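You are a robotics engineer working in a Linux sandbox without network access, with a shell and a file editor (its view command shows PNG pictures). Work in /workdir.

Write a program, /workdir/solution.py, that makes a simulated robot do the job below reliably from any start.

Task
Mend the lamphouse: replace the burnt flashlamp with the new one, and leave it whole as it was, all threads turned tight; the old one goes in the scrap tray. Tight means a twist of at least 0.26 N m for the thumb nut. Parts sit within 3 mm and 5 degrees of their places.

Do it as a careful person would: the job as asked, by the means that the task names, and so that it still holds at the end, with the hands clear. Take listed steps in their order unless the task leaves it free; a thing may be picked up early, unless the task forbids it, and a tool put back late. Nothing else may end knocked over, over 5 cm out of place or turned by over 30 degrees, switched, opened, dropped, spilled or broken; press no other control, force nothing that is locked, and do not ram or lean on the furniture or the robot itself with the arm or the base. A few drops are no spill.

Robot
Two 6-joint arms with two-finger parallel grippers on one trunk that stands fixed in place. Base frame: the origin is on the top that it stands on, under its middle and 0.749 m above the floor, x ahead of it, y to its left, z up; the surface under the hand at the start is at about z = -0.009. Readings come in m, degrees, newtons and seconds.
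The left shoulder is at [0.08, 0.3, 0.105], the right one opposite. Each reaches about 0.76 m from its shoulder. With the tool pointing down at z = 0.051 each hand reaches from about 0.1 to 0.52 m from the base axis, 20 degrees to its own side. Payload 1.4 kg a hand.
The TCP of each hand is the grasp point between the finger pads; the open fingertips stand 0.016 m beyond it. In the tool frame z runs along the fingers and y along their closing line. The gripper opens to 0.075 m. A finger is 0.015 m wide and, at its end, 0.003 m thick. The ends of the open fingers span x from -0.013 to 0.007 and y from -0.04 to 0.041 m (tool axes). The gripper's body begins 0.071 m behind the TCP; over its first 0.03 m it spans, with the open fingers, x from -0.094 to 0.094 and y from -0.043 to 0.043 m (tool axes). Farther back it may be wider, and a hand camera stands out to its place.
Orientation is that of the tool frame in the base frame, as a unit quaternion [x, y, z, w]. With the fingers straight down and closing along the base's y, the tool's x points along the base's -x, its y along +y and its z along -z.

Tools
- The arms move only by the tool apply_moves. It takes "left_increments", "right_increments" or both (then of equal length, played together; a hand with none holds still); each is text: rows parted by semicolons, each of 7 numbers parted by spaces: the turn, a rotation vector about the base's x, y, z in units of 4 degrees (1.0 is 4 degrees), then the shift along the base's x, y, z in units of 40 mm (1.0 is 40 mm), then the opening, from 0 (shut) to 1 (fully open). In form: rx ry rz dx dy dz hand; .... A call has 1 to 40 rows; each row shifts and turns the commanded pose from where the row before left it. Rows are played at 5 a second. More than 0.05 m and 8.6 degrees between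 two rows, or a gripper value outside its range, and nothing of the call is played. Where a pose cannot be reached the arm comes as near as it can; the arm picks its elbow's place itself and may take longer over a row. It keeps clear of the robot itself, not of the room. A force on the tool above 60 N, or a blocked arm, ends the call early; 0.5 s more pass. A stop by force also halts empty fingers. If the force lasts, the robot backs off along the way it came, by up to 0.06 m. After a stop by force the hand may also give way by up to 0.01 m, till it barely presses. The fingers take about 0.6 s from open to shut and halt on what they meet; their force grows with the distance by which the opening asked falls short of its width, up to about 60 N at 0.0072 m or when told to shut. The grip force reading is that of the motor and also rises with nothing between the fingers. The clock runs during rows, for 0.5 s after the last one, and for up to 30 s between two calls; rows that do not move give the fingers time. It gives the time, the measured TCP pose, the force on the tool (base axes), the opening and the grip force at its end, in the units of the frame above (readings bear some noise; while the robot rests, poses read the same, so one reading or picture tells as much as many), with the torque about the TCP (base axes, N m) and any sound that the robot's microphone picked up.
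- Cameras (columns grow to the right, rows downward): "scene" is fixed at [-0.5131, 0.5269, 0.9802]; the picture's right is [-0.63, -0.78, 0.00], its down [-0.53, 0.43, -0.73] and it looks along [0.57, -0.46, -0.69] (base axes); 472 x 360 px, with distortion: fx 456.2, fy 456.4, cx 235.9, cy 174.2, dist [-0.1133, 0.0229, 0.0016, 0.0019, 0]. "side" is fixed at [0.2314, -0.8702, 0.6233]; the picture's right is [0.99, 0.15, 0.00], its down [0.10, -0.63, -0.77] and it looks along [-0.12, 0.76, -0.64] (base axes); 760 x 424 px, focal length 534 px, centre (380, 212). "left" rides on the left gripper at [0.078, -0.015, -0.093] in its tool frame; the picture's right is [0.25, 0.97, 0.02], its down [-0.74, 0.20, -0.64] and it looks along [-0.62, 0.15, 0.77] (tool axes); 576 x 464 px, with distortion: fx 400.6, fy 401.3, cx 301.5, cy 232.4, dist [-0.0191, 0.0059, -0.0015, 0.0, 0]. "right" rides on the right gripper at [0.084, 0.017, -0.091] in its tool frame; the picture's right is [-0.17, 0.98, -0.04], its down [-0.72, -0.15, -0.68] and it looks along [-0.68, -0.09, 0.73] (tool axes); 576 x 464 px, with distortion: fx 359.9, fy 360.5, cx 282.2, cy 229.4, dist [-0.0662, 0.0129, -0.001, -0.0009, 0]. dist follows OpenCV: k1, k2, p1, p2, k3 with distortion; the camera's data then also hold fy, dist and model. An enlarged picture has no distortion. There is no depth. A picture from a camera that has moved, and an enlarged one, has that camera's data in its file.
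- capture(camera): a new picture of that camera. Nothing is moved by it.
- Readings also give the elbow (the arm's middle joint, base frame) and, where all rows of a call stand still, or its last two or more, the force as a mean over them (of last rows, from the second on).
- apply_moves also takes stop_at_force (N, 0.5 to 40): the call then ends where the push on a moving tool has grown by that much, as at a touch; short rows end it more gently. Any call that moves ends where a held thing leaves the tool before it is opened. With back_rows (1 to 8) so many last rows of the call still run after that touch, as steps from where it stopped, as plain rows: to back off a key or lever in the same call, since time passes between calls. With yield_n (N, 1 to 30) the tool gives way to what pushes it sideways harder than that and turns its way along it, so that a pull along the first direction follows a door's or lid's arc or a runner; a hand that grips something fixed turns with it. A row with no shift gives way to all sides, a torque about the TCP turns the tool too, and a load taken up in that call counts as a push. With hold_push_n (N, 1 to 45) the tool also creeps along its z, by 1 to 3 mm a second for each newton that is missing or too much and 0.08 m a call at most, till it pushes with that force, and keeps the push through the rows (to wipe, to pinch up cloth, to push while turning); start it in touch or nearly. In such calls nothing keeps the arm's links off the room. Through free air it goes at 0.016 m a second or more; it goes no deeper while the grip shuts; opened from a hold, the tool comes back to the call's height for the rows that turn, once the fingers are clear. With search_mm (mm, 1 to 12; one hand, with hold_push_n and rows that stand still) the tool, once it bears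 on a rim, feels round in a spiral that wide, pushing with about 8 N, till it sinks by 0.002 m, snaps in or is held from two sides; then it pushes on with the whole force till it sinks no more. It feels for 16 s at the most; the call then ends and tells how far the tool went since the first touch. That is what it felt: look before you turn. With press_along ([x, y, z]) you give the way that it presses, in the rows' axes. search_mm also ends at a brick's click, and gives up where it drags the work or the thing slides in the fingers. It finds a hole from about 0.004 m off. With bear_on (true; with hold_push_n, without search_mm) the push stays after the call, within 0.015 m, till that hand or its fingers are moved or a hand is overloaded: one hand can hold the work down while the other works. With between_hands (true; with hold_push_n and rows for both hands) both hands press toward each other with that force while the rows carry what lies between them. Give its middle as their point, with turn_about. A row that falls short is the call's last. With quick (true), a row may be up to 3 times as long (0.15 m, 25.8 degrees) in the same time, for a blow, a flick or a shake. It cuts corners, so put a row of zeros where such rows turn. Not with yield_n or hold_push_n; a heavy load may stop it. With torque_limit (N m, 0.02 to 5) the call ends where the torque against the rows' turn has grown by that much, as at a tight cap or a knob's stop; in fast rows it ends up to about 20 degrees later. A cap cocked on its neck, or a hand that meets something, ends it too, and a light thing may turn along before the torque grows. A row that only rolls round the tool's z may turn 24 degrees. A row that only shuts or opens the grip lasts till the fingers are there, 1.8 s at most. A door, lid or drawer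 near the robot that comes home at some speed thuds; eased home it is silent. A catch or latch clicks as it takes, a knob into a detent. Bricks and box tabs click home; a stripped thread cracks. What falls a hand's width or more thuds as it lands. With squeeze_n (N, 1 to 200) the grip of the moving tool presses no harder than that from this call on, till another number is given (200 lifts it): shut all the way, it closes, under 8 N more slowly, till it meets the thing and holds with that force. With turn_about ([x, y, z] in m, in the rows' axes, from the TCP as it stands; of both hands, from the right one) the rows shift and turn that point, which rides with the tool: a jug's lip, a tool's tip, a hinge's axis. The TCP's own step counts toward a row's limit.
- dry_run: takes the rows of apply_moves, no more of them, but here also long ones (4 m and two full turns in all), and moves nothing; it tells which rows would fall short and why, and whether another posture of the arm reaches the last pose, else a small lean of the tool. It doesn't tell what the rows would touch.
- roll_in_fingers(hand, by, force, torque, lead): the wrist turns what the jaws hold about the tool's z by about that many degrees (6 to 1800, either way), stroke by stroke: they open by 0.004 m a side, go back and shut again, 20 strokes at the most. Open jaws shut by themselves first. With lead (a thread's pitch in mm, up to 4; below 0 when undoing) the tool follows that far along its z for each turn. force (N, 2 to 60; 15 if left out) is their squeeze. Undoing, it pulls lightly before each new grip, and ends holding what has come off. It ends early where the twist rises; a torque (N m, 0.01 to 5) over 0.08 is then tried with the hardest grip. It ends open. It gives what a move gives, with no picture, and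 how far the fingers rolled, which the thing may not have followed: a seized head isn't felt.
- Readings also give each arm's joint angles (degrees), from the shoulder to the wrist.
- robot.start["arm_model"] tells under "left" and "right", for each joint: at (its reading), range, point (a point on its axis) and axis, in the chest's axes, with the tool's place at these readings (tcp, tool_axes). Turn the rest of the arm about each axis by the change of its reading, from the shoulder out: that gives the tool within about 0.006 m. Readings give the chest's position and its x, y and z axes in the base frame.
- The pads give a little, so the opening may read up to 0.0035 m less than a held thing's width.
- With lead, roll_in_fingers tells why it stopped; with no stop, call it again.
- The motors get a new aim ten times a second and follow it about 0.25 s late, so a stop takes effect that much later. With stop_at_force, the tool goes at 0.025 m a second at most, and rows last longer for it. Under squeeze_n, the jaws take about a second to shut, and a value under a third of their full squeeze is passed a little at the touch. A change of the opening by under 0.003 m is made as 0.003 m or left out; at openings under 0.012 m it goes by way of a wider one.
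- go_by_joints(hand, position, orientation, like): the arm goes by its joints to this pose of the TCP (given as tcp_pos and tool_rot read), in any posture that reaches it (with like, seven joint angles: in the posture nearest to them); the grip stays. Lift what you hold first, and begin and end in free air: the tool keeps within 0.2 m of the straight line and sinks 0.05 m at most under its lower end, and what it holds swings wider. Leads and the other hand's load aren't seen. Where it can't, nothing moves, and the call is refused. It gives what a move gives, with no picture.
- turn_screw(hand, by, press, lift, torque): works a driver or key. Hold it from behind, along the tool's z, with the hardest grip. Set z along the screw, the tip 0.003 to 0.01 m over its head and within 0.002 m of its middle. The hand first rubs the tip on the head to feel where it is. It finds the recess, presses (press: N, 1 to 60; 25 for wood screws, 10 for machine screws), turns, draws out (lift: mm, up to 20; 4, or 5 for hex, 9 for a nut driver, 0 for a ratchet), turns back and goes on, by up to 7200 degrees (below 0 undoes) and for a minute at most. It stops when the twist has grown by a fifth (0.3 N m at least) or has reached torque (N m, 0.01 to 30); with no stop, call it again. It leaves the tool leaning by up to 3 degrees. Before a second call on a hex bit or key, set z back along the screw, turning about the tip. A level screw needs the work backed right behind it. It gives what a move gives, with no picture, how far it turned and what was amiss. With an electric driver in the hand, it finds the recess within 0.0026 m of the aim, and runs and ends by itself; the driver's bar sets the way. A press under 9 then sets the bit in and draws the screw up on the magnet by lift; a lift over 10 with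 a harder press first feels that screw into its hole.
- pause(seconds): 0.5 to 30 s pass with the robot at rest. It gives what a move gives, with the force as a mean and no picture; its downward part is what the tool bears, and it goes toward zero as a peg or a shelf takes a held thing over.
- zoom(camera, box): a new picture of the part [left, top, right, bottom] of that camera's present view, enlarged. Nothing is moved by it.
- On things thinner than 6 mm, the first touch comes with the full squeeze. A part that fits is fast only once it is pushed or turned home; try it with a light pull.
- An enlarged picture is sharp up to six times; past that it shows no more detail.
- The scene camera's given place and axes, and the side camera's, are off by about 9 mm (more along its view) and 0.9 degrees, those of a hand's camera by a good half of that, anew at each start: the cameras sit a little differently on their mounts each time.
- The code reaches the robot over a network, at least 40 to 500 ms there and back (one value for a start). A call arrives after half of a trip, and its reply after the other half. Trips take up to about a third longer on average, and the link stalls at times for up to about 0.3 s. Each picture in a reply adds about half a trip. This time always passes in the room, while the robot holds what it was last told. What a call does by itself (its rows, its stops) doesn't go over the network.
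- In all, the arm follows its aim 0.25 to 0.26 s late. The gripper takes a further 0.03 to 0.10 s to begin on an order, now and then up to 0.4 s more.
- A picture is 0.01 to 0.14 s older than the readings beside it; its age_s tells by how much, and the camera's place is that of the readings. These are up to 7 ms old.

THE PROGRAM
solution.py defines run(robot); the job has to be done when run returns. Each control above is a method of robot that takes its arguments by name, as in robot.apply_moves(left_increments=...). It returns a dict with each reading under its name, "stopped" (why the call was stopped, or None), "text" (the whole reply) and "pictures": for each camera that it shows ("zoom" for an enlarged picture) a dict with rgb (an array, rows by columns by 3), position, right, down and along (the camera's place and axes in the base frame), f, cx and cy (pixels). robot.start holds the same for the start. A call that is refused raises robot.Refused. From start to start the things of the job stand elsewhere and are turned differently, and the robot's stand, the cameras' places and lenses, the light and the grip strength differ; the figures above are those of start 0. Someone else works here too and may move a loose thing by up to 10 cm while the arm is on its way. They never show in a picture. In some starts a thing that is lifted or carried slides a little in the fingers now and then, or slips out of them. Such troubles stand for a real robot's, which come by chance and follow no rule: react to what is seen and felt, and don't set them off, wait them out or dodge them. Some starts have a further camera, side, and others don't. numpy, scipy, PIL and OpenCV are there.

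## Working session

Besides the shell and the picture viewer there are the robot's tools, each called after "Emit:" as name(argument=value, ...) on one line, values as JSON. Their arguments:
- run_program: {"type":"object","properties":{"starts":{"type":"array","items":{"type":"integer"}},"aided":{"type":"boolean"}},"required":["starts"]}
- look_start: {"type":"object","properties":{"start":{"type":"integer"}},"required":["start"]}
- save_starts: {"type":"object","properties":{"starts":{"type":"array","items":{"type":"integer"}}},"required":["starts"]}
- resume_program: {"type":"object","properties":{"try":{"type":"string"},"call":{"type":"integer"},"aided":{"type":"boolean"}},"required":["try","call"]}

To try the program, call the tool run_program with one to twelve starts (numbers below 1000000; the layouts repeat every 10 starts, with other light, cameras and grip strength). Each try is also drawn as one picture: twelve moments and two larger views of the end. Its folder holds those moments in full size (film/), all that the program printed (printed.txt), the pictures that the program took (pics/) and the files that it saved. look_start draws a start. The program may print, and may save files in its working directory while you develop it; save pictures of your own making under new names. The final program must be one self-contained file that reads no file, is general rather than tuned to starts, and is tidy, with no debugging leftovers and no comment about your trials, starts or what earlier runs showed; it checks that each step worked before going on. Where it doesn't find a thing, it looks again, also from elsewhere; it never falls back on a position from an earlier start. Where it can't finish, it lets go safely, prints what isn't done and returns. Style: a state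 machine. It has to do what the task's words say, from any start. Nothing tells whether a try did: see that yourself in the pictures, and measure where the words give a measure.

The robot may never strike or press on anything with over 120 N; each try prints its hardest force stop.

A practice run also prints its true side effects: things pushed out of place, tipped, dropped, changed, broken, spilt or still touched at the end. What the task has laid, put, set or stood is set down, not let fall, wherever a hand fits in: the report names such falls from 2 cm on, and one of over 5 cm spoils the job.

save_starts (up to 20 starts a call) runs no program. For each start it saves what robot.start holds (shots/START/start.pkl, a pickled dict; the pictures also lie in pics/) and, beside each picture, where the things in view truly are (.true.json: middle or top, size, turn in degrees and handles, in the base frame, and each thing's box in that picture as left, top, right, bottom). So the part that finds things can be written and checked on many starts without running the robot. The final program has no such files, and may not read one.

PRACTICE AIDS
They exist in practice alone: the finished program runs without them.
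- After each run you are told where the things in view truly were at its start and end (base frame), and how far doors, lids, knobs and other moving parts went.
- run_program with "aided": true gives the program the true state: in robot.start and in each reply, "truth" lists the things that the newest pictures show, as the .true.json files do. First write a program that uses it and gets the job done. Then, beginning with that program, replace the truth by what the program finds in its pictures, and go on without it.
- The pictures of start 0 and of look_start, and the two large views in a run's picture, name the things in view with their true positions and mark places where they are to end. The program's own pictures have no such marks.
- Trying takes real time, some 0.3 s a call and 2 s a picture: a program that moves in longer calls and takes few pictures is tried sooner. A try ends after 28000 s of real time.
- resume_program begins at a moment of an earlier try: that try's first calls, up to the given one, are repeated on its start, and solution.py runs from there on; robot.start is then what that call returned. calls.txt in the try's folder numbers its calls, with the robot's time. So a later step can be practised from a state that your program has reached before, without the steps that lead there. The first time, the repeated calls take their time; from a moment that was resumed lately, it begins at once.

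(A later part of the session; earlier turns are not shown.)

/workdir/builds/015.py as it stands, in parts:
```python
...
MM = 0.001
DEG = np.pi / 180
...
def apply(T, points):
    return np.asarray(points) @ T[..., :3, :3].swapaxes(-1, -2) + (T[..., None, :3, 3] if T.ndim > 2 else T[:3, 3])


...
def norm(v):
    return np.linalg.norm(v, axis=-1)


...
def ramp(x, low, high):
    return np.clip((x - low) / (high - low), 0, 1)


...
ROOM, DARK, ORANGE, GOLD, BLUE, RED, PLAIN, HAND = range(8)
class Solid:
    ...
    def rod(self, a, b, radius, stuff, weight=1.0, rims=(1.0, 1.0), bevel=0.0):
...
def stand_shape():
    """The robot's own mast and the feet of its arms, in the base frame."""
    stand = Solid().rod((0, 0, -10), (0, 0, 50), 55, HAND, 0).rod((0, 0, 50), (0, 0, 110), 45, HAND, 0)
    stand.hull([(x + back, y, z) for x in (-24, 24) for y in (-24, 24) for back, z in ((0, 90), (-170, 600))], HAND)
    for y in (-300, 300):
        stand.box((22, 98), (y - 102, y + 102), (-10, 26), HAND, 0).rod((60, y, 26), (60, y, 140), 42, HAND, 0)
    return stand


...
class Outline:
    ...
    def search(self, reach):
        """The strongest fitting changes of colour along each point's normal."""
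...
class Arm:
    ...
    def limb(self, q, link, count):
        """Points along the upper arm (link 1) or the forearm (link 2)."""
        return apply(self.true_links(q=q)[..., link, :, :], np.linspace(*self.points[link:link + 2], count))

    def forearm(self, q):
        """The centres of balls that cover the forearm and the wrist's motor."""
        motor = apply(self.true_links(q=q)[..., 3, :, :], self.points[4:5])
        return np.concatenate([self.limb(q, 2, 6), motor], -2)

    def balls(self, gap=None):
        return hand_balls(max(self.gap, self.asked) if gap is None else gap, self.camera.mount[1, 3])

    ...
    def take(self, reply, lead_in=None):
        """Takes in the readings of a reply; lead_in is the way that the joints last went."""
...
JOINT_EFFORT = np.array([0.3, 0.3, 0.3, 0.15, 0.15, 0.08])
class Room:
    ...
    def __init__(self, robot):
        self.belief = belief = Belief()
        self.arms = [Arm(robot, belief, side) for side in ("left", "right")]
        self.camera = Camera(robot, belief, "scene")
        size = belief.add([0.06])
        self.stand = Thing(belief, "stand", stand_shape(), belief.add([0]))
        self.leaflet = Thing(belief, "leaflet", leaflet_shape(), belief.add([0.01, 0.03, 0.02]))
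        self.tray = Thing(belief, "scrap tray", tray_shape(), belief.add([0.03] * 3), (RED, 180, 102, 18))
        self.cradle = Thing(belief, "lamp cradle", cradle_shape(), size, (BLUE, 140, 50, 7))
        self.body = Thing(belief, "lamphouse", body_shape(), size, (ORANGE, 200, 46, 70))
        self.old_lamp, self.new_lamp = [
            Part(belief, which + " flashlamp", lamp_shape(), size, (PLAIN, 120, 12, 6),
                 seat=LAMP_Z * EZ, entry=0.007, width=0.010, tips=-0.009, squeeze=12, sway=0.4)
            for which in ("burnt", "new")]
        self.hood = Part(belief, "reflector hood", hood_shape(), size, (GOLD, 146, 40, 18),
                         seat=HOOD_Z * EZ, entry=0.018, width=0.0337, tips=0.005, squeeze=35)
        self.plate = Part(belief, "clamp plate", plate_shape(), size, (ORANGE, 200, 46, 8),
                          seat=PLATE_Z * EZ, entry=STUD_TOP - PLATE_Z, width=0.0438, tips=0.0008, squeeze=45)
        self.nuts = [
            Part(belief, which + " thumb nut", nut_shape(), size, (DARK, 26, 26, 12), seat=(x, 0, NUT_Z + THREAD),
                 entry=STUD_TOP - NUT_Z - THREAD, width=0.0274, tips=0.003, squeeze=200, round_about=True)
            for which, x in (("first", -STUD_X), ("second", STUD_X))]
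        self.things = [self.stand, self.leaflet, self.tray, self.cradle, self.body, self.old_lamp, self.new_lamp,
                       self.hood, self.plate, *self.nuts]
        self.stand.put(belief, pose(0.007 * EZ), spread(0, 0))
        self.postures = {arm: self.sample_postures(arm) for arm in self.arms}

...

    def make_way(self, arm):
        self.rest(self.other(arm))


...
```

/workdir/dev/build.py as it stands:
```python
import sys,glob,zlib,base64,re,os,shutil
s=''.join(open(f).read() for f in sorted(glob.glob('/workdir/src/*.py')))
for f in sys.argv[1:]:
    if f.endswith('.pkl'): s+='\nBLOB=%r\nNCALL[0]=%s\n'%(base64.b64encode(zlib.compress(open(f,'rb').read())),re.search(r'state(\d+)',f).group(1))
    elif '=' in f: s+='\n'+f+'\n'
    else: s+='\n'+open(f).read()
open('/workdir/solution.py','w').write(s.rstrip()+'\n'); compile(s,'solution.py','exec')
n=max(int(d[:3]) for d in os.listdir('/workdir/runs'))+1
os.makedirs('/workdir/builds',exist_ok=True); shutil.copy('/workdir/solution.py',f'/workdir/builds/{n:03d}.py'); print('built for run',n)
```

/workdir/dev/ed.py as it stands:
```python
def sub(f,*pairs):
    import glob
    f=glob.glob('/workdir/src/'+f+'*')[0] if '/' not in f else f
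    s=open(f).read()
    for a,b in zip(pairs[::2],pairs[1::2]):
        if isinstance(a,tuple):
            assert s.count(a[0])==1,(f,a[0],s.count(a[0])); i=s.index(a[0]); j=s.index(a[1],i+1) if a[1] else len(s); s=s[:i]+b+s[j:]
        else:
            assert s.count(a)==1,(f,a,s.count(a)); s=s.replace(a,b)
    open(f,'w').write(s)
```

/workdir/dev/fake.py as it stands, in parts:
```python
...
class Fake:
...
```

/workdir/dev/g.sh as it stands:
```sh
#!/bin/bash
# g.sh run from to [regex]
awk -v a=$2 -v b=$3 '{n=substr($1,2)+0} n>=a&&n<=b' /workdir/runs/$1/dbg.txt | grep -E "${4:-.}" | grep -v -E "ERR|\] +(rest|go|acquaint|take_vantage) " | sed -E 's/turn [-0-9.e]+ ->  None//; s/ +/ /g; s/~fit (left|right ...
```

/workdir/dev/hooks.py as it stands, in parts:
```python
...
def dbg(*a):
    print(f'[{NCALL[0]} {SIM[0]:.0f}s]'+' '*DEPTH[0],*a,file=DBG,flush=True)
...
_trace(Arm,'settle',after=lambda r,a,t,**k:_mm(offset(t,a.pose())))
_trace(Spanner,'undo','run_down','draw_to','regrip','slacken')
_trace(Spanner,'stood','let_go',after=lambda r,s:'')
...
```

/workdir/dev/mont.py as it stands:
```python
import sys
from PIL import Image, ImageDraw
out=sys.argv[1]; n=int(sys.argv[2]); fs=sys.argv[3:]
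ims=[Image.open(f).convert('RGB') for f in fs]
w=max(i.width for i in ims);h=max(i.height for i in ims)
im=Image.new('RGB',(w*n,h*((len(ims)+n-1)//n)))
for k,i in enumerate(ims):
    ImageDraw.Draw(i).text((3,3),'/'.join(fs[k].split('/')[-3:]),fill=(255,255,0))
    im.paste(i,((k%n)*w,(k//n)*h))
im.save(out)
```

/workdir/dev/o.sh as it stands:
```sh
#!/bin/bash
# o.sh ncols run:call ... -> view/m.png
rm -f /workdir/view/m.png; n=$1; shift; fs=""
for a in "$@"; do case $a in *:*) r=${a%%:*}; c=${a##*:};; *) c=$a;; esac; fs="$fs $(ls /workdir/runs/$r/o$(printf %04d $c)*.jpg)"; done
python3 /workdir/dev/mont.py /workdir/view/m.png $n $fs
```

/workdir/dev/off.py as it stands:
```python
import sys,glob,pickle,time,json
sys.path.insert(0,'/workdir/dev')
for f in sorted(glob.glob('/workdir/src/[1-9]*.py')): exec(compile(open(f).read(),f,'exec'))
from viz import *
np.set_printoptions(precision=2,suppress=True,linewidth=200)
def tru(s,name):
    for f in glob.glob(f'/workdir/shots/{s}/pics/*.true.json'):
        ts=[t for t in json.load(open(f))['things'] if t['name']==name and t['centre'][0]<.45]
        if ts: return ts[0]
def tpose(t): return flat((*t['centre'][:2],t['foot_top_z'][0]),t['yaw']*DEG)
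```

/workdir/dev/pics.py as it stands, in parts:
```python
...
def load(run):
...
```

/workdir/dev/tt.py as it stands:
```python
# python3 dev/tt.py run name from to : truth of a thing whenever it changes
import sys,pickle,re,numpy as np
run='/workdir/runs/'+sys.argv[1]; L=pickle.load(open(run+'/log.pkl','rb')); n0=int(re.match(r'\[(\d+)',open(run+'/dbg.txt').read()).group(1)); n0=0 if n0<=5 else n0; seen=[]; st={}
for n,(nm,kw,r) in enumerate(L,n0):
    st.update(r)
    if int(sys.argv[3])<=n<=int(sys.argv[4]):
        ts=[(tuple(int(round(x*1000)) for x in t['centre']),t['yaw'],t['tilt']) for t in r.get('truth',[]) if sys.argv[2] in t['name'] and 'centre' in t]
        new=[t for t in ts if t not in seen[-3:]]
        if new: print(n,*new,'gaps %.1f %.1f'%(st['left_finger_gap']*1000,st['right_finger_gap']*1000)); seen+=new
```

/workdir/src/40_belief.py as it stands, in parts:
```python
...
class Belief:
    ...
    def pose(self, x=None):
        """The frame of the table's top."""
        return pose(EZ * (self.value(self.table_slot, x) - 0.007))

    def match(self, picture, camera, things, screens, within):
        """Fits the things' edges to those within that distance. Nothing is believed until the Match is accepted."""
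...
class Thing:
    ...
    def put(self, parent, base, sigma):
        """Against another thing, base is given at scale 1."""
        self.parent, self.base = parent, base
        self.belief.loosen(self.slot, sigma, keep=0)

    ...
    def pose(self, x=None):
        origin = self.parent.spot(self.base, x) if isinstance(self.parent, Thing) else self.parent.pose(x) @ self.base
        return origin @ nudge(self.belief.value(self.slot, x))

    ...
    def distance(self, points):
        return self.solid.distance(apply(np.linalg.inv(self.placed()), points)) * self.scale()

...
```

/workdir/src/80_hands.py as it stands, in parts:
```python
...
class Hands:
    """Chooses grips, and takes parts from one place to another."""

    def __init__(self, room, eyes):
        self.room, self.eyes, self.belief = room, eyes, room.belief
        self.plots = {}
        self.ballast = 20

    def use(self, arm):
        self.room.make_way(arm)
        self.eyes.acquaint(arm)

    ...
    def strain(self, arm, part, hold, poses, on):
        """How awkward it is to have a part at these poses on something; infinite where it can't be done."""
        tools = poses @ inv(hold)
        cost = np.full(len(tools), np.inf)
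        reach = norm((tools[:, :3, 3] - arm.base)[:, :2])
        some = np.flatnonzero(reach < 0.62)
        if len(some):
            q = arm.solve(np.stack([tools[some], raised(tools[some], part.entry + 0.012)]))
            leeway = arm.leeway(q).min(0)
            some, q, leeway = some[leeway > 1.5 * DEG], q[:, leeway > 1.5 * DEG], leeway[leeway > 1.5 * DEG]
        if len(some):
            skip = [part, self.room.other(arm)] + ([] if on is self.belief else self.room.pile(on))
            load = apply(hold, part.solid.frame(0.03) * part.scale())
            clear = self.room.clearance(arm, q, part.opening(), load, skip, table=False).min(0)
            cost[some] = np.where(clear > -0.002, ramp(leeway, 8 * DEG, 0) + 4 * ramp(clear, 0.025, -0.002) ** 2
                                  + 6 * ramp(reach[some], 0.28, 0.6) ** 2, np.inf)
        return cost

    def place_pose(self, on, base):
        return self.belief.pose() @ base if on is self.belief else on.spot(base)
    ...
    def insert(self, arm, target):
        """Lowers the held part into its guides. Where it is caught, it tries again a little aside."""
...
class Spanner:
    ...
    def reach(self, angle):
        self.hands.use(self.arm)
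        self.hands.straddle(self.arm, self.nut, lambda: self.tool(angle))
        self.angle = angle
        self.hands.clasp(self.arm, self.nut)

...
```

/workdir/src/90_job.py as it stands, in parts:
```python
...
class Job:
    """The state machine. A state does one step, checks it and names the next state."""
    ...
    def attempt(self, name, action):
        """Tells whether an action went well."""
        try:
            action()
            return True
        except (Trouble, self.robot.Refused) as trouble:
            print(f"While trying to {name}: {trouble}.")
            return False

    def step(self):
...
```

```bash
cd /workdir && sed -i 's/Spanner.twist=lambda s,readings=1: .*/Spanner.twist=lambda s,readings=1: (s.height()<1e-5)*.6/' dev/fake.py && (cd dev && python3 fake.py - 3 2>&1 | tail -3); grep -h -E "robot's body|itself" runs/01[34]*/dbg.txt | cut -c1-250 | head; cat > /tmp/a.py <<'E'
import sys; sys.path.insert(0,'/workdir/dev')
from fake import *
for run in sorted(glob.glob('/workdir/runs/01[34]*')):
    L=pickle.load(open(run+'/log.pkl','rb'))
    for n,(nm,kw,r) in enumerate(L):
        if any("robot's body" in str(v) or "robot's body" in k for k,v in r.items()):
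            k=int(run.split('start')[1]); R=Job(Fake(k)).room; side='left' if 'left_increments' in kw else 'right'; arm=R.arms[side=='right']
            print(run[-11:],n,nm,side)
            if nm=='apply_moves':
                arm.take(r); q=arm.q; print(q/DEG, 'upper',R.stand.distance(arm.limb(q,1,6))/MM,'fore',R.stand.distance(arm.forearm(q))/MM,arm.forearm(q)/MM,'hand',(R.stand.distance(apply(arm.pose(),arm.balls()[:,:3]))-arm.balls()[:,3]).min()/MM)
E
python3 /tmp/a.py
```

```text
3 None 3 ok sim 786s cpu 26s clear 8 rows 860 strokeL260 strokeL245 plate:L0 hood:L0 hlamp:L0 hlamp:L0 hood:L0 plate:L0 nut:L0 nut:L0
[118 189s]     ! apply_moves {'left hand out of reach, approached as far as the arm can': "row 1 (row 1: the arm would meet the robot's body; short by 0.003 m and 1.0 degrees)"}
/014_start3 118 apply_moves left
[ 91.66  40.72  73.11  65.7   90.79 -32.65] upper [-21.49  12.45  46.39  85.06 118.3   97.44] fore [ 97.44  93.45  89.46  85.47  81.48 116.37  78.45] [[  55.01  107.88  305.11]
 [  53.74   58.23  296.29]
 [  52.47    8.58  287.47]
 [  51.21  -41.07  278.65]
 [  49.94  -90.72  269.83]
 [  48.68 -140.37  261.01]
 [  47.66 -180.46  187.31]] hand 13.408939750434195
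```

```bash
cd /workdir && cat > /tmp/e.py <<'E'
exec(open('/workdir/dev/ed.py').read())
sub('25','rod((0, 0, 50), (0, 0, 110), 45, HAND, 0)','rod((0, 0, 50), (0, 0, 115), 50, HAND, 0)','for x in (-24, 24) for y in (-24, 24) for back','for x in (-24, 32) for y in (-28, 28) for back')
sub('80',
 'self.ballast = 20','self.ballast = 20\n        self.mishaps = []',
 '''                                  + 6 * ramp(reach[some], 0.28, 0.6) ** 2, np.inf)
''','''                                  + 6 * ramp(reach[some], 0.28, 0.6) ** 2, np.inf)
            for which, posture in self.mishaps:
                cost[some] += 1.2 * (which is arm) * ramp(norm((q[0] - posture) * JOINT_EFFORT), 0.16, 0.06)
''',
 '''"""Chooses grips, and takes parts from one place to another."""''','''"""Chooses grips, and takes parts from one place to another.

    It shuns the postures of earlier mishaps. ballast is the push, in N, that keeps the lamphouse from turning."""''')
sub('60','''    def make_way(self, arm):
''','''    def make_way(self, arm):
        self.working = arm
''','''        self.stand.put(belief''','''        self.working = self.arms[0]
        self.stand.put(belief''')
sub('90','''            print(f"While trying to {name}: {trouble}.")
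''','''            print(f"While trying to {name}: {trouble}.")
            self.hands.mishaps.append((self.room.working, self.room.working.q))
''')
E
python3 /tmp/e.py && (cd dev && python3 fake.py - 0 1 2 3 5 7 2>&1 | tail -6 | cut -c1-200) && python3 dev/build.py dev/hooks.py Job.TRIES=3
```

```text
0 None 0 ok sim 842s cpu 28s clear 12 rows 1057 strokeL210 strokeR250 plate:R0 hood:R0 hlamp:R0 hlamp:L-8 hood:R0 plate:R0 nut:L0 nut:R0
1 None 1 ok sim 770s cpu 23s clear 11 rows 827 strokeL260 strokeL255 plate:L0 hood:L0 hlamp:L0 hlamp:L0 hood:L0 plate:L0 nut:L0 nut:L0
2 None 2 ok sim 861s cpu 34s clear 7 rows 1144 strokeL190 strokeR250 plate:R-8 hood:L0 hlamp:R0 hlamp:L0 hood:L0 plate:R-8 route right c=12 rows=34 2.1s nut:L0 nut:R0
3 None 3 ok sim 795s cpu 25s clear 8 rows 865 strokeL260 strokeL200 plate:L0 hood:L0 hlamp:L0 hlamp:L0 hood:L0 plate:L0 nut:L0 nut:L0
5 None 5 ok sim 801s cpu 26s clear 10 rows 935 strokeL250 strokeL240 plate:L0 hood:L0 hlamp:R0 hlamp:L0 hood:L0 plate:L0 route left c=19 rows=33 2.1s nut:L0 nut:L0
7 None 7 ok sim 813s cpu 28s clear 0 rows 942 strokeL255 strokeL185 route left c=0 rows=32 0.8s plate:R0 hood:R0 route right c=8 rows=32 2.2s hlamp:R0 hlamp:L-8 hood:R0 route right c=15 rows=28 2.4s p
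built for run 15
```

Emit:
run_program(starts=[34,8,1,6], aided=true)

```text
start 34: the program ran to its end; ended at 1284 s after 1038 calls; force stops 0; side effects: none; picture: runs/015_start34/film.png
truly, at the start (base frame, m): 
truly, at the end (base frame, m): lamphouse body middle [0.22, 0.114, 0.035], turned -101.0 degrees; new flashlamp middle [0.22, 0.113, 0.042], turned -100.0 degrees; reflector hood middle [0.22, 0.114, 0.042], turned -101.0 degrees; clamp plate middle [0.221, 0.113, 0.064], turned -101.0 degrees; thumb nut middle [0.235, 0.193, 0.07], turned -56.0 degrees; thumb nut middle [0.205, 0.034, 0.07], turned 96.0 degrees; burnt flashlamp middle [0.182, -0.207, 0.006], turned -95.0 degrees; scrap top [0.182, -0.205, 0.0], turned -95.0 degrees; yellow coax plug middle [0.076, -0.575, 0.003], turned -100.0 degrees; lamp cradle middle [0.277, 0.338, 0.006], turned -102.0 degrees; yellow coax plug middle [0.067, -0.626, 0.003], turned -100.0 degrees; yellow coax lead middle [-0.03, -0.583, -0.001]; scrap tray middle [0.182, -0.205, 0.009], turned -95.0 degrees
truly, parts that move: white flat box left front ear turns from 90 (shut) to 0 (open) degrees: -0 at the start, -0 to -0 on the way, -0 at the end; white flat box inner wall turns from 90 (shut) to 0 (open) degrees: 0 at the start, 0 to 0 on the way, 0 at the end; white flat box left side turns from 90 (shut) to 0 (open) degrees: -0 at the start, -0 to -0 on the way, -0 at the end; white flat box wall top turns from 90 (shut) to 0 (open) degrees: -0 at the start, -0 to -0 on the way, -0 at the end
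While trying to fit the reflector hood: the reflector hood wasn't seen where it was expected.
The lamphouse is mended.
sim 1283.7 calls 1038 real 1685 cpu 134

start 8: the program ran to its end; ended at 1360 s after 892 calls; force stops 0; side effects: none; picture: runs/015_start8/film.png
truly, at the start (base frame, m): lamphouse body middle [0.207, 0.04, 0.037], turned -103.0 degrees; new flashlamp middle [0.285, 0.358, 0.017], turned 132.0 degrees; reflector hood middle [0.207, 0.04, 0.044], turned -103.0 degrees; clamp plate middle [0.207, 0.04, 0.067], turned -103.0 degrees; thumb nut middle [0.226, 0.122, 0.076], turned 125.0 degrees; thumb nut middle [0.187, -0.042, 0.075], turned 174.0 degrees; scrap top [0.198, -0.227, 0.001], turned -91.0 degrees; lamp cradle middle [0.285, 0.358, 0.007], turned -48.0 degrees; scrap tray middle [0.198, -0.227, 0.011], turned -91.0 degrees; leaflet middle [0.381, 0.045, 0.13], turned -96.0 degrees; leaflet middle [0.584, 0.08, 0.13], turned 84.0 degrees; white flat box left front ear middle [0.713, -0.124, -0.002], turned to -0.0 degrees (shut 90.0, open 0.0); grating case middle [0.807, -0.316, 0.01], turned 129.0 degrees; yellow coax plug middle [0.109, -0.585, 0.004], turned -96.0 degrees; white flat box inner wall middle [0.809, -0.191, -0.002], turned to 0.0 degrees (shut 90.0, open 0.0); white flat box left side middle [0.724, -0.017, -0.002], turned to -0.0 degrees (shut 90.0, open 0.0)
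truly, at the end (base frame, m): lamphouse body middle [0.207, 0.041, 0.037], turned -100.0 degrees; reflector hood middle [0.208, 0.042, 0.044], turned -100.0 degrees; clamp plate middle [0.207, 0.041, 0.067], turned -100.0 degrees; thumb nut middle [0.222, 0.124, 0.074], turned 43.0 degrees; thumb nut middle [0.192, -0.041, 0.074], turned -138.0 degrees; burnt flashlamp middle [0.197, -0.228, 0.007], turned -91.0 degrees; scrap top [0.199, -0.227, 0.001], turned -91.0 degrees; yellow coax plug middle [0.109, -0.585, 0.004], turned -96.0 degrees; lamp cradle middle [0.284, 0.358, 0.007], turned -48.0 degrees; yellow coax plug middle [0.104, -0.636, 0.004], turned -96.0 degrees; yellow coax lead middle [0.003, -0.6, 0.0]; scrap tray middle [0.199, -0.227, 0.011], turned -91.0 degrees
truly, parts that move: white flat box left front ear turns from 90 (shut) to 0 (open) degrees: -0 at the start, -0 to -0 on the way, -0 at the end; white flat box inner wall turns from 90 (shut) to 0 (open) degrees: 0 at the start, 0 to 0 on the way, 0 at the end; white flat box left side turns from 90 (shut) to 0 (open) degrees: -0 at the start, -0 to -0 on the way, -0 at the end
The lamphouse is mended.
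sim 1360.0 calls 892 real 1479 cpu 90

start 1: the program ran to its end; ended at 1379 s after 972 calls; force stops 0; side effects: none; picture: runs/015_start1/film.png
truly, at the start (base frame, m): lamphouse body middle [0.182, 0.236, 0.028], turned -112.0 degrees; new flashlamp middle [0.244, 0.429, 0.009], turned 28.0 degrees; reflector hood middle [0.182, 0.236, 0.035], turned -112.0 degrees; clamp plate middle [0.182, 0.236, 0.057], turned -112.0 degrees; thumb nut middle [0.211, 0.309, 0.063], turned -112.0 degrees; thumb nut middle [0.152, 0.163, 0.064], turned 12.0 degrees; scrap top [0.163, -0.085, -0.006], turned -101.0 degrees; leaflet middle [0.378, 0.164, 0.123], turned -102.0 degrees; lamp cradle middle [0.244, 0.428, 0.0], turned -152.0 degrees; leaflet middle [0.584, 0.177, 0.123], turned 78.0 degrees; white tray middle [0.669, -0.435, 0.004], turned 78.0 degrees; scrap tray middle [0.163, -0.085, 0.004], turned -101.0 degrees; grating case middle [0.742, -0.183, 0.004], turned 161.0 degrees; white flat box left front ear middle [0.69, -0.039, -0.008], turned to -0.0 degrees (shut 90.0, open 0.0)
truly, at the end (base frame, m): lamphouse body middle [0.181, 0.236, 0.028], turned -111.0 degrees; new flashlamp middle [0.181, 0.236, 0.035], turned 68.0 degrees; reflector hood middle [0.18, 0.236, 0.035], turned -111.0 degrees; clamp plate middle [0.18, 0.236, 0.056], turned -111.0 degrees; thumb nut middle [0.209, 0.31, 0.063], turned 15.0 degrees; thumb nut middle [0.152, 0.163, 0.063], turned 100.0 degrees; burnt flashlamp middle [0.165, -0.086, 0.0], turned 79.0 degrees; scrap top [0.163, -0.085, -0.006], turned -101.0 degrees; lamp cradle middle [0.244, 0.428, 0.0], turned -152.0 degrees; yellow coax plug middle [0.029, -0.483, -0.002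], turned -102.0 degrees; yellow coax lead middle [-0.067, -0.437, -0.007]; leaflet middle [0.378, 0.164, 0.123], turned -102.0 degrees; scrap tray middle [0.163, -0.085, 0.004], turned -101.0 degrees
truly, parts that move: white flat box left front ear turns from 90 (shut) to 0 (open) degrees: -0 at the start, -0 to -0 on the way, -0 at the end; white flat box inner wall turns from 90 (shut) to 0 (open) degrees: 0 at the start, 0 to 0 on the way, 0 at the end
The lamphouse is mended.
sim 1378.8 calls 972 real 1422 cpu 66

start 6: the program ran to its end; ended at 632 s after 389 calls; force stops 0; side effects: none; picture: runs/015_start6/film.png
truly, at the start (base frame, m): lamphouse body middle [0.231, 0.127, 0.038], turned -105.0 degrees; new flashlamp middle [0.25, 0.413, 0.016], turned 79.0 degrees; reflector hood middle [0.231, 0.127, 0.046], turned -105.0 degrees; clamp plate middle [0.231, 0.127, 0.071], turned -105.0 degrees; thumb nut middle [0.254, 0.215, 0.078], turned -105.0 degrees; thumb nut middle [0.208, 0.039, 0.079], turned -126.0 degrees; scrap top [0.189, -0.157, -0.001], turned -94.0 degrees; lamp cradle middle [0.251, 0.412, 0.006], turned -101.0 degrees; leaflet middle [0.395, 0.089, 0.127], turned -101.0 degrees; scrap tray middle [0.189, -0.157, 0.009], turned -94.0 degrees; leaflet middle [0.6, 0.105, 0.127], turned 79.0 degrees; white flat box left front ear middle [0.71, -0.109, -0.004], turned to -0.0 degrees (shut 90.0, open 0.0); grating case middle [0.783, -0.252, 0.008], turned 172.0 degrees; white tray middle [0.742, -0.517, 0.011], turned 112.0 degrees; white flat box inner wall middle [0.799, -0.185, -0.004], turned to 0.0 degrees (shut 90.0, open 0.0); white flat box wall top middle [0.805, -0.157, -0.004], turned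 to -0.0 degrees (shut 90.0, open 0.0)
truly, at the end (base frame, m): lamphouse body middle [0.231, 0.127, 0.038], turned -105.0 degrees; new flashlamp middle [0.25, 0.413, 0.016], turned 79.0 degrees; reflector hood middle [0.125, 0.139, 0.01], turned -108.0 degrees; clamp plate middle [0.413, 0.398, 0.004], turned 18.0 degrees; thumb nut middle [0.34, 0.461, 0.003], turned 161.0 degrees; thumb nut middle [0.192, 0.294, 0.003], turned 135.0 degrees; burnt flashlamp middle [0.322, -0.24, 0.001], turned -56.0 degrees; scrap top [0.189, -0.157, -0.001], turned -94.0 degrees; yellow coax plug middle [0.067, -0.513, 0.002], turned -101.0 degrees; lamp cradle middle [0.251, 0.412, 0.006], turned -101.0 degrees; yellow coax plug middle [0.057, -0.564, 0.002], turned -101.0 degrees; yellow coax lead middle [-0.04, -0.519, -0.003]; scrap tray middle [0.189, -0.157, 0.009], turned -94.0 degrees; leaflet middle [0.395, 0.089, 0.127], turned -101.0 degrees
truly, parts that move: white flat box left front ear turns from 90 (shut) to 0 (open) degrees: -0 at the start, -0 to -0 on the way, -0 at the end; white flat box inner wall turns from 90 (shut) to 0 (open) degrees: 0 at the start, 0 to 0 on the way, 0 at the end; white flat box wall top turns from 90 (shut) to 0 (open) degrees: -0 at the start, -0 to -0 on the way, -0 at the end
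While trying to lay the burnt flashlamp in the scrap tray: the scrap tray wasn't seen where it was expected.
While trying to lay the burnt flashlamp in the scrap tray: the scrap tray wasn't seen where it was expected.
While trying to lay the burnt flashlamp in the scrap tray: the scrap tray wasn't seen where it was expected.
Not done: lay the burnt flashlamp in the scrap tray; fit the new flashlamp; fit the reflector hood; fit the clamp plate; screw on the first thumb nut; screw on the second thumb nut; tighten the first thumb nut; tighten the second thumb nut; try the first thumb nut again; look the work over.
sim 631.4 calls 389 real 586 cpu 42
```

```bash
cd /workdir && python3 dev/tr.py '015*'; dev/g.sh 015_start6 270 300 | head -40
```

```text
## 015_start1  0@5 1@36 2@197 3@270 4@300 5@331 6@358 7@411 8@456 9@499 10@636 11@796 12@904 13@929 14@958 15@970
## 015_start34  0@5 1@36 2@119 3@191 4@221 5@252 6@297 7@387 7@408 8@452 9@494 10@586 11@771 12@835 13@957 14@1024 15@1036
   408 TROUBLE the reflector hood wasn't seen where it was expected
   949 MOVE thumb nut [226. 193.  80.]->[233. 193.  70.] dyaw -174 hand 173
## 015_start6  0@5 1@36 2@131 3@201 4@234 5@264 5@302 5@337
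   302 TROUBLE the scrap tray wasn't seen where it was expected
   337 TROUBLE the scrap tray wasn't seen where it was expected
   372 TROUBLE the scrap tray wasn't seen where it was expected
## 015_start8  0@5 1@36 2@124 3@219 4@250 5@297 6@326 7@369 8@414 9@456 10@558 11@736 12@800 13@848 14@878 15@890
[270] ~ 0.76 z=0.5 d=0.1mm/0.0 | house=0.78/118 hlamp=0.70/18
[270] ~ 0.64 z=1.0 d=0.9mm/0.1 | radle=0.69/29 hlamp=0.58/16
[270] ~ 0.66 z=0.9 d=0.6mm/0.0 | tray=0.66/9
[270] ~ 0.53 z=2.3 d=1.6mm/0.2 | aflet=0.53/13
[270] inspect R lamphouse
[273] ~ 0.86 z=1.9 d=1.6mm/0.5 | house=0.89/129 hlamp=0.69/20
[274] ~ 0.87 z=0.4 d=0.1mm/0.0 | house=0.90/128 hlamp=0.71/20
[274] ~ 0.77 z=1.0 d=0.4mm/0.0 | radle=0.76/21 hlamp=0.58/4
[274] ~ 0.00 z=0.0 d=0.0mm/0.0 | 
[274] ~ 0.60 z=1.3 d=0.6mm/0.1 | aflet=0.60/14
[274] inspect R lamphouse
[277] ~ 0.79 z=1.8 d=1.0mm/0.2 | house=0.78/109 hlamp=0.87/20
[278] ~ 0.78 z=0.8 d=0.2mm/0.1 | house=0.75/110 hlamp=0.92/21
[278] ~ 0.73 z=0.8 d=0.3mm/0.1 | radle=0.74/29 hlamp=0.62/18
[278] ~ 0.51 z=1.4 d=0.4mm/0.0 | tray=0.51/2
[278] ~ 0.49 z=1.3 d=0.5mm/0.1 | aflet=0.49/12
[278] pick R burnt_flashlamp
[278] straddle R burnt_flashlamp
[278] approach R burnt_flashlamp
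[281] ~ 0.82 z=2.2 d=1.0mm/0.3 | house=0.80/95 hlamp=0.80/20
[283] ~ 0.88 z=1.7 d=1.3mm/0.2 | house=0.89/121 hlamp=0.86/35
[284] settle R -> [-0. -0.6 0.6 0. 0.2 0.3]
[286] ~ 0.84 z=1.2 d=0.5mm/0.0 | house=0.85/130 hlamp=0.84/38
[290] settle R -> [-0.2 1.5 -0.2 -0. -0.1 -0.1]
[291] clasp R burnt_flashlamp -> gap 9.8 of 10.7
[291] adopt R burnt_flashlamp -> hold [ -8.9 0. -11.8 0. -7.9 -0. ] q [67.3 45. 56. 71.5 87.7 -8.2]
[293] draw_up R 0.011 -> True push -10.4
[294] ~ 0.85 z=0.7 d=0.5mm/0.3 | hlamp=0.85/30
[294] place R scrap_tray
[294] approach R scrap_tray
[297] ~ 0.96 z=0.6 d=0.1mm/0.1 | hlamp=0.96/43
[297] ~ 0.51 z=0.6 d=0.6mm/0.1 | tray=0.51/18
[297] ~ 0.51 z=0.3 d=1.0mm/0.1 | tray=0.51/18
[297] ~ 0.51 z=0.1 d=1.3mm/0.0 | tray=0.51/18
[298] ~ 0.92 z=0.3 d=0.0mm/0.1 | hlamp=0.92/49
[298] ~ 0.51 z=0.8 d=0.8mm/0.1 | tray=0.51/19
[298] ~ 0.51 z=0.4 d=1.3mm/0.1 | tray=0.51/19
[298] ~ 0.51 z=0.2 d=1.8mm/0.1 | tray=0.51/19
[298] refind R scrap_tray
[298] inspect R scrap_tray
```

```bash
cd /workdir && cat > dev/tw.py <<'E'
# python3 dev/tw.py run... : twist profiles of draw_to and break-loose
import sys,glob,re
for run in [r for a in sys.argv[1:] for r in sorted(glob.glob('/workdir/runs/'+a))]:
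    print('##',run.split('/')[-1]); cur=None; out=[]
    for l in open(run+'/dbg.txt'):
        m=re.match(r'\[(\d+) \d+s\] *(\S+)(.*)',l)
        if not m: continue
        n,k,rest=m.groups()
        if k in('draw_to','undo'): cur=[k+rest+'@'+n,[],None,None]; out.append(cur)
        elif k in('slacken','release','=====','run_down'): cur=None
        elif k=='let_go' and out: out[-1].append('end h%.2f'%(float(rest.split()[1])*1000))
        elif cur and k=='turn':
            g=re.search(r'h (\S+) tw (\S+) (\(.*?\)) gap \S+ off (\[.*?\]) F (.*)',rest); cur[1].append('%d'%round(float(g.group(2))*100)); cur[2]=cur[2] or g.group(1); cur[3]=re.sub(' +',' ',' '.join(g.groups()[2:]))
        elif cur and k=='regrip': cur[1].append('|')
        elif cur and k=='stood' and 'False' in rest: cur[1].append('SPUN')
    print('  undo',*[' '.join(c[1][:3])+';' for c in out if c[0].startswith('undo')])
    for c in out:
        if not c[0].startswith('undo'): print(' ',c[0][8:],'h0',c[2],'n',len(c[1]),'max0',max([int(x) for x in c[1][:-12] if x[-1].isdigit()],default=''),':',' '.join(c[1][-12:]),*c[3:5])
E
python3 dev/tw.py '015*'
```

```text
## 015_start1
  undo -12 -12 -18; -9 -11 -5;
  0.2@725 h0 1.29 n 35 max0 0 : -13 -12 -7 -10 0 | -5 4 11 27 32 35 (0.48 0.81) [-0.5 0.5 1.6 -0.8 -0.4] [-1 -1 21] end h0.36
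  0.42@796 h0 0.64 n 41 max0 11 : | 4 2 9 24 29 33 36 47 44 52 55 (0.56 0.68) [ 0.2 0.5 2.3 0.5 -0.8] [ 2 1 21] end h-0.06
  0.42@904 h0 0.21 n 2 max0  : 44 49 (0.29 0.85) [ 0.1 1.8 3.2 -0.8 -0.7] [ 1 0 18] end h0.18
  0.42@929 h0 -0.00 n 2 max0  : 50 59 (0.56 0.77) [-1.3 2.4 4.4 -1.1 0.3] [ 3 0 18] end h0.03
## 015_start34
  undo -15 -14 -15; -14 -18 -12;
  0.2@678 h0 1.29 n 40 max0 6 : 5 8 13 17 20 19 20 20 22 22 23 27 (0.23 0.36) [-1.1 -1.7 3.6 0.9 0.1] [-1 1 18] end h0.44
  0.42@771 h0 0.40 n 27 max0 1 : -6 -4 3 1 12 20 24 29 36 39 44 52 (0.56 0.63) [ 0.4 -0.8 2. 0.1 0.3] [-1 0 18] end h-0.83
  0.42@835 h0 0.21 n 53 max0 38 : | 31 22 22 25 21 25 26 30 35 38 50 (0.55 0.59) [-0.2 1.9 6.8 -1.3 0.7] [-4 0 25] end h-1.29
  0.42@957 h0 0.40 n 18 max0 23 : 28 31 33 33 35 37 41 43 42 48 49 52 (0.56 0.62) [-0.5 0.5 5.1 -0.4 0.7] [ 0 0 26] end h-0.79
## 015_start6
  undo -18 -8 -14; -14 -18 -13;
## 015_start8
  undo -19 -12 -9; -19 -18 -13;
  0.2@682 h0 1.29 n 25 max0 2 : -9 -9 -2 0 -3 -5 6 12 20 20 24 32 (0.34 0.42) [-4.1 -1.2 2.6 0.4 -1.4] [-3 -1 19] end h0.54
  0.42@736 h0 0.66 n 28 max0 -3 : -7 -4 -3 0 -1 0 12 29 38 45 45 56 (0.60 0.66) [-1. -0.9 3.4 0. -0.8] [-2 -1 18] end h-0.07
  0.42@800 h0 0.39 n 12 max0  : 2 0 13 24 26 39 38 31 30 22 45 54 (0.57 0.66) [ 1.4 -0.3 3.2 -0.1 1.8] [ 0 -1 17] end h0.66
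  0.42@848 h0 -0.00 n 3 max0  : 42 50 58 (0.68 0.64) [-1.3 0.4 3.8 -0.9 0.1] [-2 0 18] end h0.09
```

```bash
cd /workdir && W=125 dev/g.sh 015_start34 835 1024 'angle|regrip|=====' | sed -E 's/turn [-0-9.]+ 20 -> None //; s/angle //' | awk 'NR%2==1 || /regrip|====/'; python3 dev/tt.py 015_start34 nut 835 1024 | sed -E 's/gaps.*//; s/[(),]//g' | awk '{printf "%s | ", $0}' | cut -c1-2500
```

```text
[835] ===== 12 tighten the second thumb nut failures 0 scale 0.952
[851] 230 h 0.19 tw 0.14 (0.16 0.27) gap 24.4 off [-0.1 1.7 4.3 -0.6 -0.7] F [ 0 1 18]
[853] 220 h 0.17 tw 0.13 (0.18 0.23) gap 24.4 off [-0.2 1.1 4.5 -0.5 -0.3] F [-1 0 17]
[856] 210 h 0.14 tw 0.20 (0.22 0.32) gap 24.4 off [-0.1 0.7 4.6 -0.7 -0.1] F [ 0 0 17]
[860] 200 h 0.11 tw 0.26 (0.31 0.36) gap 24.5 off [-0. 0.5 5. -0.6 0.3] F [-1 -2 16]
[864] 190 h 0.08 tw 0.11 (0.12 0.26) gap 24.6 off [ 0.1 0.6 5.1 -0.5 0.7] F [ 0 -2 18]
[866] 180 h 0.06 tw 0.11 (0.10 0.27) gap 24.6 off [ 0.2 0.2 5.2 -0.3 0.7] F [ 0 -3 18]
[869] 155 h 0.00 tw 0.16 (0.14 0.32) gap 24.6 off [ 0.2 -0.1 4.8 -0.1 0.6] F [-2 -2 19]
[873] 145 h 0.00 tw 0.16 (0.19 0.29) gap 24.6 off [ 0.1 -0.2 5. -0. 0.6] F [-1 -1 18]
[877] 135 h 0.00 tw 0.17 (0.20 0.29) gap 24.8 off [ 0.4 -0.6 5. -0.1 0.5] F [-2 -1 18]
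[881] 125 h 0.00 tw 0.19 (0.21 0.33) gap 24.6 off [ 0.4 -0.8 5.1 -0.1 0.4] F [-1 -2 19]
[885] 115 h 0.00 tw 0.23 (0.26 0.36) gap 24.6 off [ 0.1 -0.8 5. 0. 0.6] F [-2 1 16]
[889] 105 h 0.00 tw 0.24 (0.26 0.36) gap 24.6 off [-0. -1.1 5.1 0.1 0.5] F [-2 -1 18]
[893] 95 h 0.00 tw 0.27 (0.27 0.41) gap 24.5 off [-0.4 -1.3 5.3 0.2 0.8] F [-1 0 18]
[897] 85 h 0.00 tw 0.23 (0.27 0.34) gap 24.4 off [-0. -1.2 5.3 0.5 0.5] F [-3 1 16]
[901] 75 h 0.00 tw 0.14 (0.18 0.26) gap 24.1 off [ 0.7 -1.3 5.4 0.5 0.3] F [-2 -1 17]
[903] 65 h 0.00 tw 0.20 (0.27 0.28) gap 23.0 off [ 2.3 -1.4 5.4 0.7 0.5] F [-3 1 16]
[907] 55 h 0.00 tw 0.33 (0.33 0.48) gap 22.9 off [ 1.6 -1.6 5.3 0.7 0.5] F [-2 0 17]
[911] 45 h 0.00 tw 0.30 (0.33 0.41) gap 22.9 off [ 1.3 -1.4 5.4 0.6 0.1] F [-3 -1 18]
[915] 35 h 0.00 tw 0.37 (0.42 0.48) gap 22.9 off [ 1.1 -1.3 5.5 0.5 0. ] F [-2 -1 18]
[919] 25 h 0.00 tw 0.37 (0.42 0.48) gap 22.9 off [ 1.3 -1.9 5.4 0.6 -0. ] F [ 0 0 18]
[920] regrip 4.189
[929] turn -0.08727 29 -> None 235 h -0.00 tw 0.31 (0.36 0.40) gap 24.4 off [-2. 4.6 9.8 -1.8 -0.8] F [ 0 0 24]
[933] turn -0.08727 29 -> None 225 h -0.00 tw 0.22 (0.25 0.33) gap 24.4 off [-1.2 4.1 9.9 -1.6 -0.7] F [-1 -1 24]
[937] turn -0.08727 29 -> None 215 h -0.00 tw 0.21 (0.27 0.30) gap 24.4 off [-0.8 2.9 9. -1.3 -0.5] F [-2 -1 23]
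[941] turn -0.08727 29 -> None 205 h -0.00 tw 0.26 (0.35 0.32) gap 24.4 off [-0.7 2.5 7.8 -1.3 -0.1] F [-2 -1 24]
[945] turn -0.08727 29 -> None 195 h -0.00 tw 0.35 (0.36 0.48) gap 24.6 off [-0.4 2.2 7.6 -1.3 0.3] F [-2 -1 25]
[949] turn -0.08727 29 -> None 185 h -0.00 tw 0.50 (0.55 0.59) gap 24.6 off [-0.2 1.9 6.8 -1.3 0.7] F [-4 0 25]
[957] ===== 13 try the first thumb nut again failures 0 scale 0.953
[968] turn -0.08727 29 -> None 240 h 0.40 tw 0.14 (0.22 0.21) gap 22.9 off [-3.4 3.5 6. -1. -0.9] F [-1 0 24]
[971] turn -0.08727 29 -> None 230 h 0.37 tw 0.17 (0.24 0.25) gap 22.9 off [-2.7 2.9 6.2 -1.4 -0.4] F [ 0 0 24]
[975] turn -0.08727 29 -> None 220 h 0.34 tw 0.18 (0.25 0.27) gap 23.0 off [-1.9 3.1 6.5 -1.4 -0.3] F [-1 -2 26]
[979] turn -0.08727 29 -> None 210 h 0.31 tw 0.28 (0.33 0.37) gap 23.0 off [-1.8 1.9 5.4 -1.2 0.1] F [-2 -1 22]
[983] turn -0.08727 29 -> None 200 h 0.29 tw 0.33 (0.35 0.46) gap 23.0 off [-1.1 1.4 5.4 -0.8 0.2] F [-1 -1 24]
[987] turn -0.08727 29 -> None 190 h 0.26 tw 0.35 (0.39 0.47) gap 23.0 off [-1. 1.3 5.5 -0.9 0.5] F [ 0 -1 24]
[991] turn -0.08727 29 -> None 180 h 0.23 tw 0.41 (0.44 0.53) gap 23.0 off [-0.6 1.4 5.6 -1. 0.7] F [ 0 0 23]
[1001] turn -0.08727 29 -> None 170 h 0.20 tw 0.42 (0.45 0.55) gap 23.1 off [-0.6 0.8 5.6 -0.7 0.7] F [-1 0 24]
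[1011] turn -0.08727 29 -> None 160 h 0.17 tw 0.49 (0.50 0.62) gap 23.1 off [-0.4 0.7 5.2 -0.5 0.6] F [-2 -1 24]
[1024] ===== 14 look the work over failures 0 scale 0.952
835 223 193 70 31.0 0 205 33 70 -35.0 0  | 850 205 33 70 -38.0 0  | 851 205 33 70 -43.0 0  | 852 223 193 70 31.0 0 205 33 70 -47.0 0  | 853 205 33 70 -52.0 0  | 854 205 33 70 -57.0 0  | 855 223 193 70 31.0 0  | 856 205 33 70 -61.0 0  | 858 205 33 70 -65.0 0  | 860 205 33 70 -70.0 0  | 861 223 193 70 31.0 0  | 862 205 33 70 -72.0 0  | 864 205 33 70 -77.0 0  | 865 205 33 70 -82.0 0  | 866 223 193 70 31.0 0 205 33 70 -87.0 0  | 867 205 33 70 -106.0 0  | 869 205 33 70 -111.0 0  | 870 223 193 70 31.0 0  | 871 205 33 70 -116.0 0  | 873 205 33 70 -121.0 0  | 875 205 33 70 -126.0 0  | 876 223 193 70 31.0 0  | 877 205 33 70 -131.0 0  | 879 205 33 70 -136.0 0  | 881 205 33 70 -140.0 0  | 882 223 193 70 31.0 0  | 883 205 33 70 -145.0 0  | 885 205 33 70 -150.0 0  | 887 205 33 70 -154.0 0  | 888 223 193 70 31.0 0  | 889 205 33 70 -159.0 0  | 890 205 33 70 -160.0 0  | 891 205 33 70 -164.0 0  | 892 223 193 70 31.0 0  | 893 205 33 70 -168.0 0  | 895 205 33 70 -172.0 0  | 897 223 193 70 32.0 0 205 33 70 -175.0 0  | 899 205 33 70 -179.0 0  | 901 205 33 70 178.0 0  | 902 223 193 70 32.0 0  | 905 205 33 70 174.0 0  | 907 205 33 70 170.0 0  | 909 205 33 70 165.0 0  | 910 223 193 70 32.0 0  | 911 205 33 70 160.0 0  | 913 224 193 70 32.0 0 205 33 70 156.0 0  | 915 205 33 70 151.0 0  | 917 226 194 70 31.0 0 205 33 70 146.0 0  | 919 228 194 70 30.0 0 205 33 70 141.0 0  | 921 205 33 70 140.0 0  | 931 205 33 70 136.0 0  | 932 228 194 70 30.0 0  | 933 205 33 70 131.0 0  | 935 205 33 70 126.0 0  | 937 205 33 70 121.0 0  | 938 228 194 70 30.0 0  | 939 205 33 70 117.0 0  | 941 205 33 70 112.0 0  | 943 205 33 70 109.0 0  | 944 228 194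 70 30.0 0  | 945 205 33 70 104.0 0  | 947 205 33 70 100.0 0  | 949 233 193 70 28.0 0 205 34 70 96.0 0  | 953 235 193 70 28.0 0  | 968 235 193 70 25.0 0  | 969 235 193 70 20.0 0  | 970 205 34 70 96.0 0  | 971 235 193 70 16.0 0  | 973 235 193 70 11.0 0  | 975 235 193 70 6.0 0  | 976 205 34 70 96.0 0  | 977 235 193 70 1.0 0  | 979 235 193 70 -3.0 0  | 981 235 193 70 -7.0 0  | 982 205 34 70 96.0 0  | 983 235 193 70 -12.0 0  | 985 235 193 70 -17.0 0  | 987 235 193 70 -22.0 0  | 988 205 34 70 96.0 0  | 989 235 193 70 -26.0 0  | 991 235 193 70 -31.0 0  | 993 235 193 70 -32.0 0  | 994 205 34 70 96.0 0  | 996 235 193 70 -36.0 0  | 999 235 193 70 -37.0 0  | 1001 235 193 70 -41.0 0  | 1002 205 34 70 96.0 0  | 1004 235 193 70 -42.0 0  | 1006 235 193 70 -45.0 0  | 1008 235 193 70 -46.0 0  | 1009 205 34 70 96.0 0  | 1011 235 193 70 -50.0 0  | 1013 235 193 70 -51.0 0  | 1
```

```bash
cd /workdir && cat > /tmp/a.py <<'E'
import pickle,sys,numpy as np
for run,a,b in (('015_start1',872,902),('015_start1',929,956),('015_start8',770,798),('015_start8',812,846)):
    L=pickle.load(open(f'/workdir/runs/{run}/log.pkl','rb')); o=[]
    for n in range(a,b):
        nm,kw,r=L[n]
        if nm=='apply_moves':
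            s='left' if 'left_increments' in kw else 'right'; p=np.array(r[s+'_tcp_pos'])
            t=min([t for t in r.get('truth',[]) if t['name']=='thumb nut'],key=lambda t:np.linalg.norm(t['centre']-p),default={'yaw':0})
            o.append('%s%.2f/%.1f/%d'%('*' if ';' in kw[s+'_increments'] else '',r[s+'_ft_torque'][2],r[s+'_joint angles'][6],t['yaw']))
    print(run,' '.join(o))
E
python3 /tmp/a.py; python3 dev/tt.py 015_start8 body 0 900 | awk '{printf "%s %s%s%s | ", $1,$2,$3,$5}'
```

```text
015_start1 *0.07/52.8/73 *0.24/37.1/54 *0.27/33.4/50 *0.33/29.4/45 *0.34/25.9/40 *0.48/22.4/36 0.38/22.0/35 0.30/21.8/35 0.28/21.6/35 *0.43/18.6/31 0.36/18.2/31 0.28/17.9/30 0.29/17.7/30 *0.52/15.0/27 0.44/14.5/26 0.37/14.2/26 0.34/13.9/25 *0.56/11.3/22 0.50/10.9/22 0.42/10.7/21 0.33/10.4/21 *0.30/10.1/21 *-0.03/10.1/21
015_start1 *-0.02/108.8/21 *-0.01/109.3/21 *0.00/109.7/21 *-0.06/110.6/21 *-0.02/109.6/21 *0.00/110.0/21 *-0.01/110.1/21 *-0.02/109.9/21 *-0.02/109.7/21 *0.08/109.5/21 *0.04/109.9/21 *0.46/108.0/20 0.33/107.6/20 0.31/107.3/19 0.35/107.1/19 *0.56/103.0/16 0.46/102.5/16 0.43/102.1/16 0.36/101.8/15 *0.34/101.0/15 *0.07/100.6/15
015_start8 *-0.02/93.7/-130 *-0.01/75.2/-149 *0.00/57.0/-168 *0.01/39.6/172 *0.06/22.5/152 *0.03/5.7/132 *0.05/-11.1/112 *0.13/-27.3/93 *0.32/-43.8/74 *0.40/-47.7/70 *0.48/-52.0/65 0.38/-52.3/65 0.30/-52.6/65 0.31/-52.8/65 *0.47/-56.5/61 0.44/-56.9/61 0.35/-57.2/60 0.34/-57.4/60 *0.60/-60.7/57 0.50/-61.1/56 0.41/-61.6/56 0.37/-61.9/56 *0.29/-62.4/55 *-0.02/-62.3/55
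015_start8 *-0.02/111.1/-83 *0.00/111.1/-83 *0.04/111.0/-84 *0.13/106.8/-87 *0.10/101.6/-92 *0.22/82.6/-111 *0.30/78.4/-115 *0.36/73.6/-120 *0.46/69.6/-124 0.37/69.2/-124 0.31/68.9/-125 0.23/68.7/-125 *0.37/65.3/-127 *0.31/60.2/-128 *0.27/55.7/-131 *0.25/50.2/-131 *0.46/47.2/-132 0.43/46.8/-133 0.38/46.4/-133 0.33/46.2/-134 *0.57/42.9/-137 0.51/42.4/-137 0.41/42.1/-137 0.42/41.8/-138 *0.38/41.3/-138 *0.09/41.4/-138
0 ((207,40,-103.0, | 63 ((206,40,-103.0, | 69 ((208,40,-103.0, | 79 ((209,41,-102.0, | 85 ((210,41,-102.0, | 100 ((210,41,-101.0, | 177 ((210,40,-101.0, | 202 ((209,40,-102.0, | 517 ((209,41,-101.0, | 524 ((210,41,-100.0, | 548 ((211,42,-100.0, | 553 ((210,42,-100.0, | 639 ((209,41,-100.0, | 651 ((208,41,-100.0, | 669 ((208,41,-100.0, | 682 ((207,41,-100.0, | 
```

```bash
cd /workdir && python3 dev/tt.py 015_start34 hood 240 430 | head -8; dev/g.sh 015_start34 387 408 | head -30; rm -f view/m.png; dev/o.sh 3 015_start6:297 015_start6:301 015_start34:391
```

```text
240 ((217, 112, 68), -96.0, 0) gaps 32.2 74.7
241 ((170, -52, 41), 1.0, 1) gaps 32.2 74.7
242 ((169, -54, 23), 1.0, 1) gaps 32.2 74.7
244 ((168, -53, 15), 1.0, 1) gaps 32.2 74.7
245 ((165, -54, 10), 1.0, 0) gaps 32.2 74.7
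246 ((165, -55, 10), 1.0, 0) gaps 32.2 74.7
248 ((166, -55, 10), 1.0, 0) gaps 32.2 74.7
389 ((117, -72, 10), 0.0, 0) gaps 59.1 24.8
[387] ~ 0.89 z=1.9 d=0.8mm/0.1 | house=0.87/91 hlamp=0.92/30
[387] ===== 7 fit the reflector hood failures 0 scale 0.953
[387] bring reflector_hood lamphouse
[387] pick L reflector_hood
[387] straddle L reflector_hood
[387] approach L reflector_hood
[390] ~ 0.00 z=0.5 d=0.6mm/0.1 | hood=0.00/30
[390] ~ 0.00 z=0.4 d=0.7mm/0.5 | hood=0.00/30
[390] ~ 0.13 z=2.3 d=19.1mm/0.7 | hood=0.13/30
[391] ~ 0.00 z=0.4 d=0.4mm/0.0 | hood=0.00/34
[391] ~ 0.00 z=0.6 d=1.6mm/0.3 | hood=0.00/34
[391] ~ 0.12 z=2.4 d=19.3mm/0.4 | hood=0.12/34
[391] refind L reflector_hood
[391] inspect L reflector_hood
[394] ~ 0.02 z=0.3 d=0.3mm/0.0 | hood=0.02/35
[394] ~ 0.01 z=0.9 d=3.0mm/0.1 | hood=0.01/35
[394] ~ 0.06 z=1.6 d=16.1mm/0.2 | hood=0.06/34
[397] ~ 0.00 z=0.3 d=0.2mm/0.1 | hood=0.00/36
[397] ~ 0.00 z=0.5 d=1.9mm/0.3 | hood=0.00/37
[397] ~ 0.29 z=2.4 d=24.4mm/0.1 | hood=0.29/35
[397] find reflector_hood
[404] ~ 0.88 z=1.0 d=3.5mm/0.2 | hood=0.88/35
[404] spot reflector_hood -> True (array([117.9, -70.2, -2. ]), -178)
[404] inspect R reflector_hood
[407] ~ 0.67 z=1.3 d=1.2mm/0.3 | hood=0.67/39
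[407] ~ 0.67 z=0.8 d=1.3mm/0.3 | hood=0.67/39
[407] ~ 0.67 z=0.7 d=1.3mm/0.3 | hood=0.67/39
[408] ~ 0.74 z=1.9 d=1.6mm/0.2 | house=0.74/82 hlamp=0.78/15
[408] ~ 0.55 z=0.7 d=0.0mm/0.1 | radle=0.55/14
[408] ~ 0.81 z=2.6 d=0.6mm/0.1 | tray=0.99/14 hlamp=0.67/23
```

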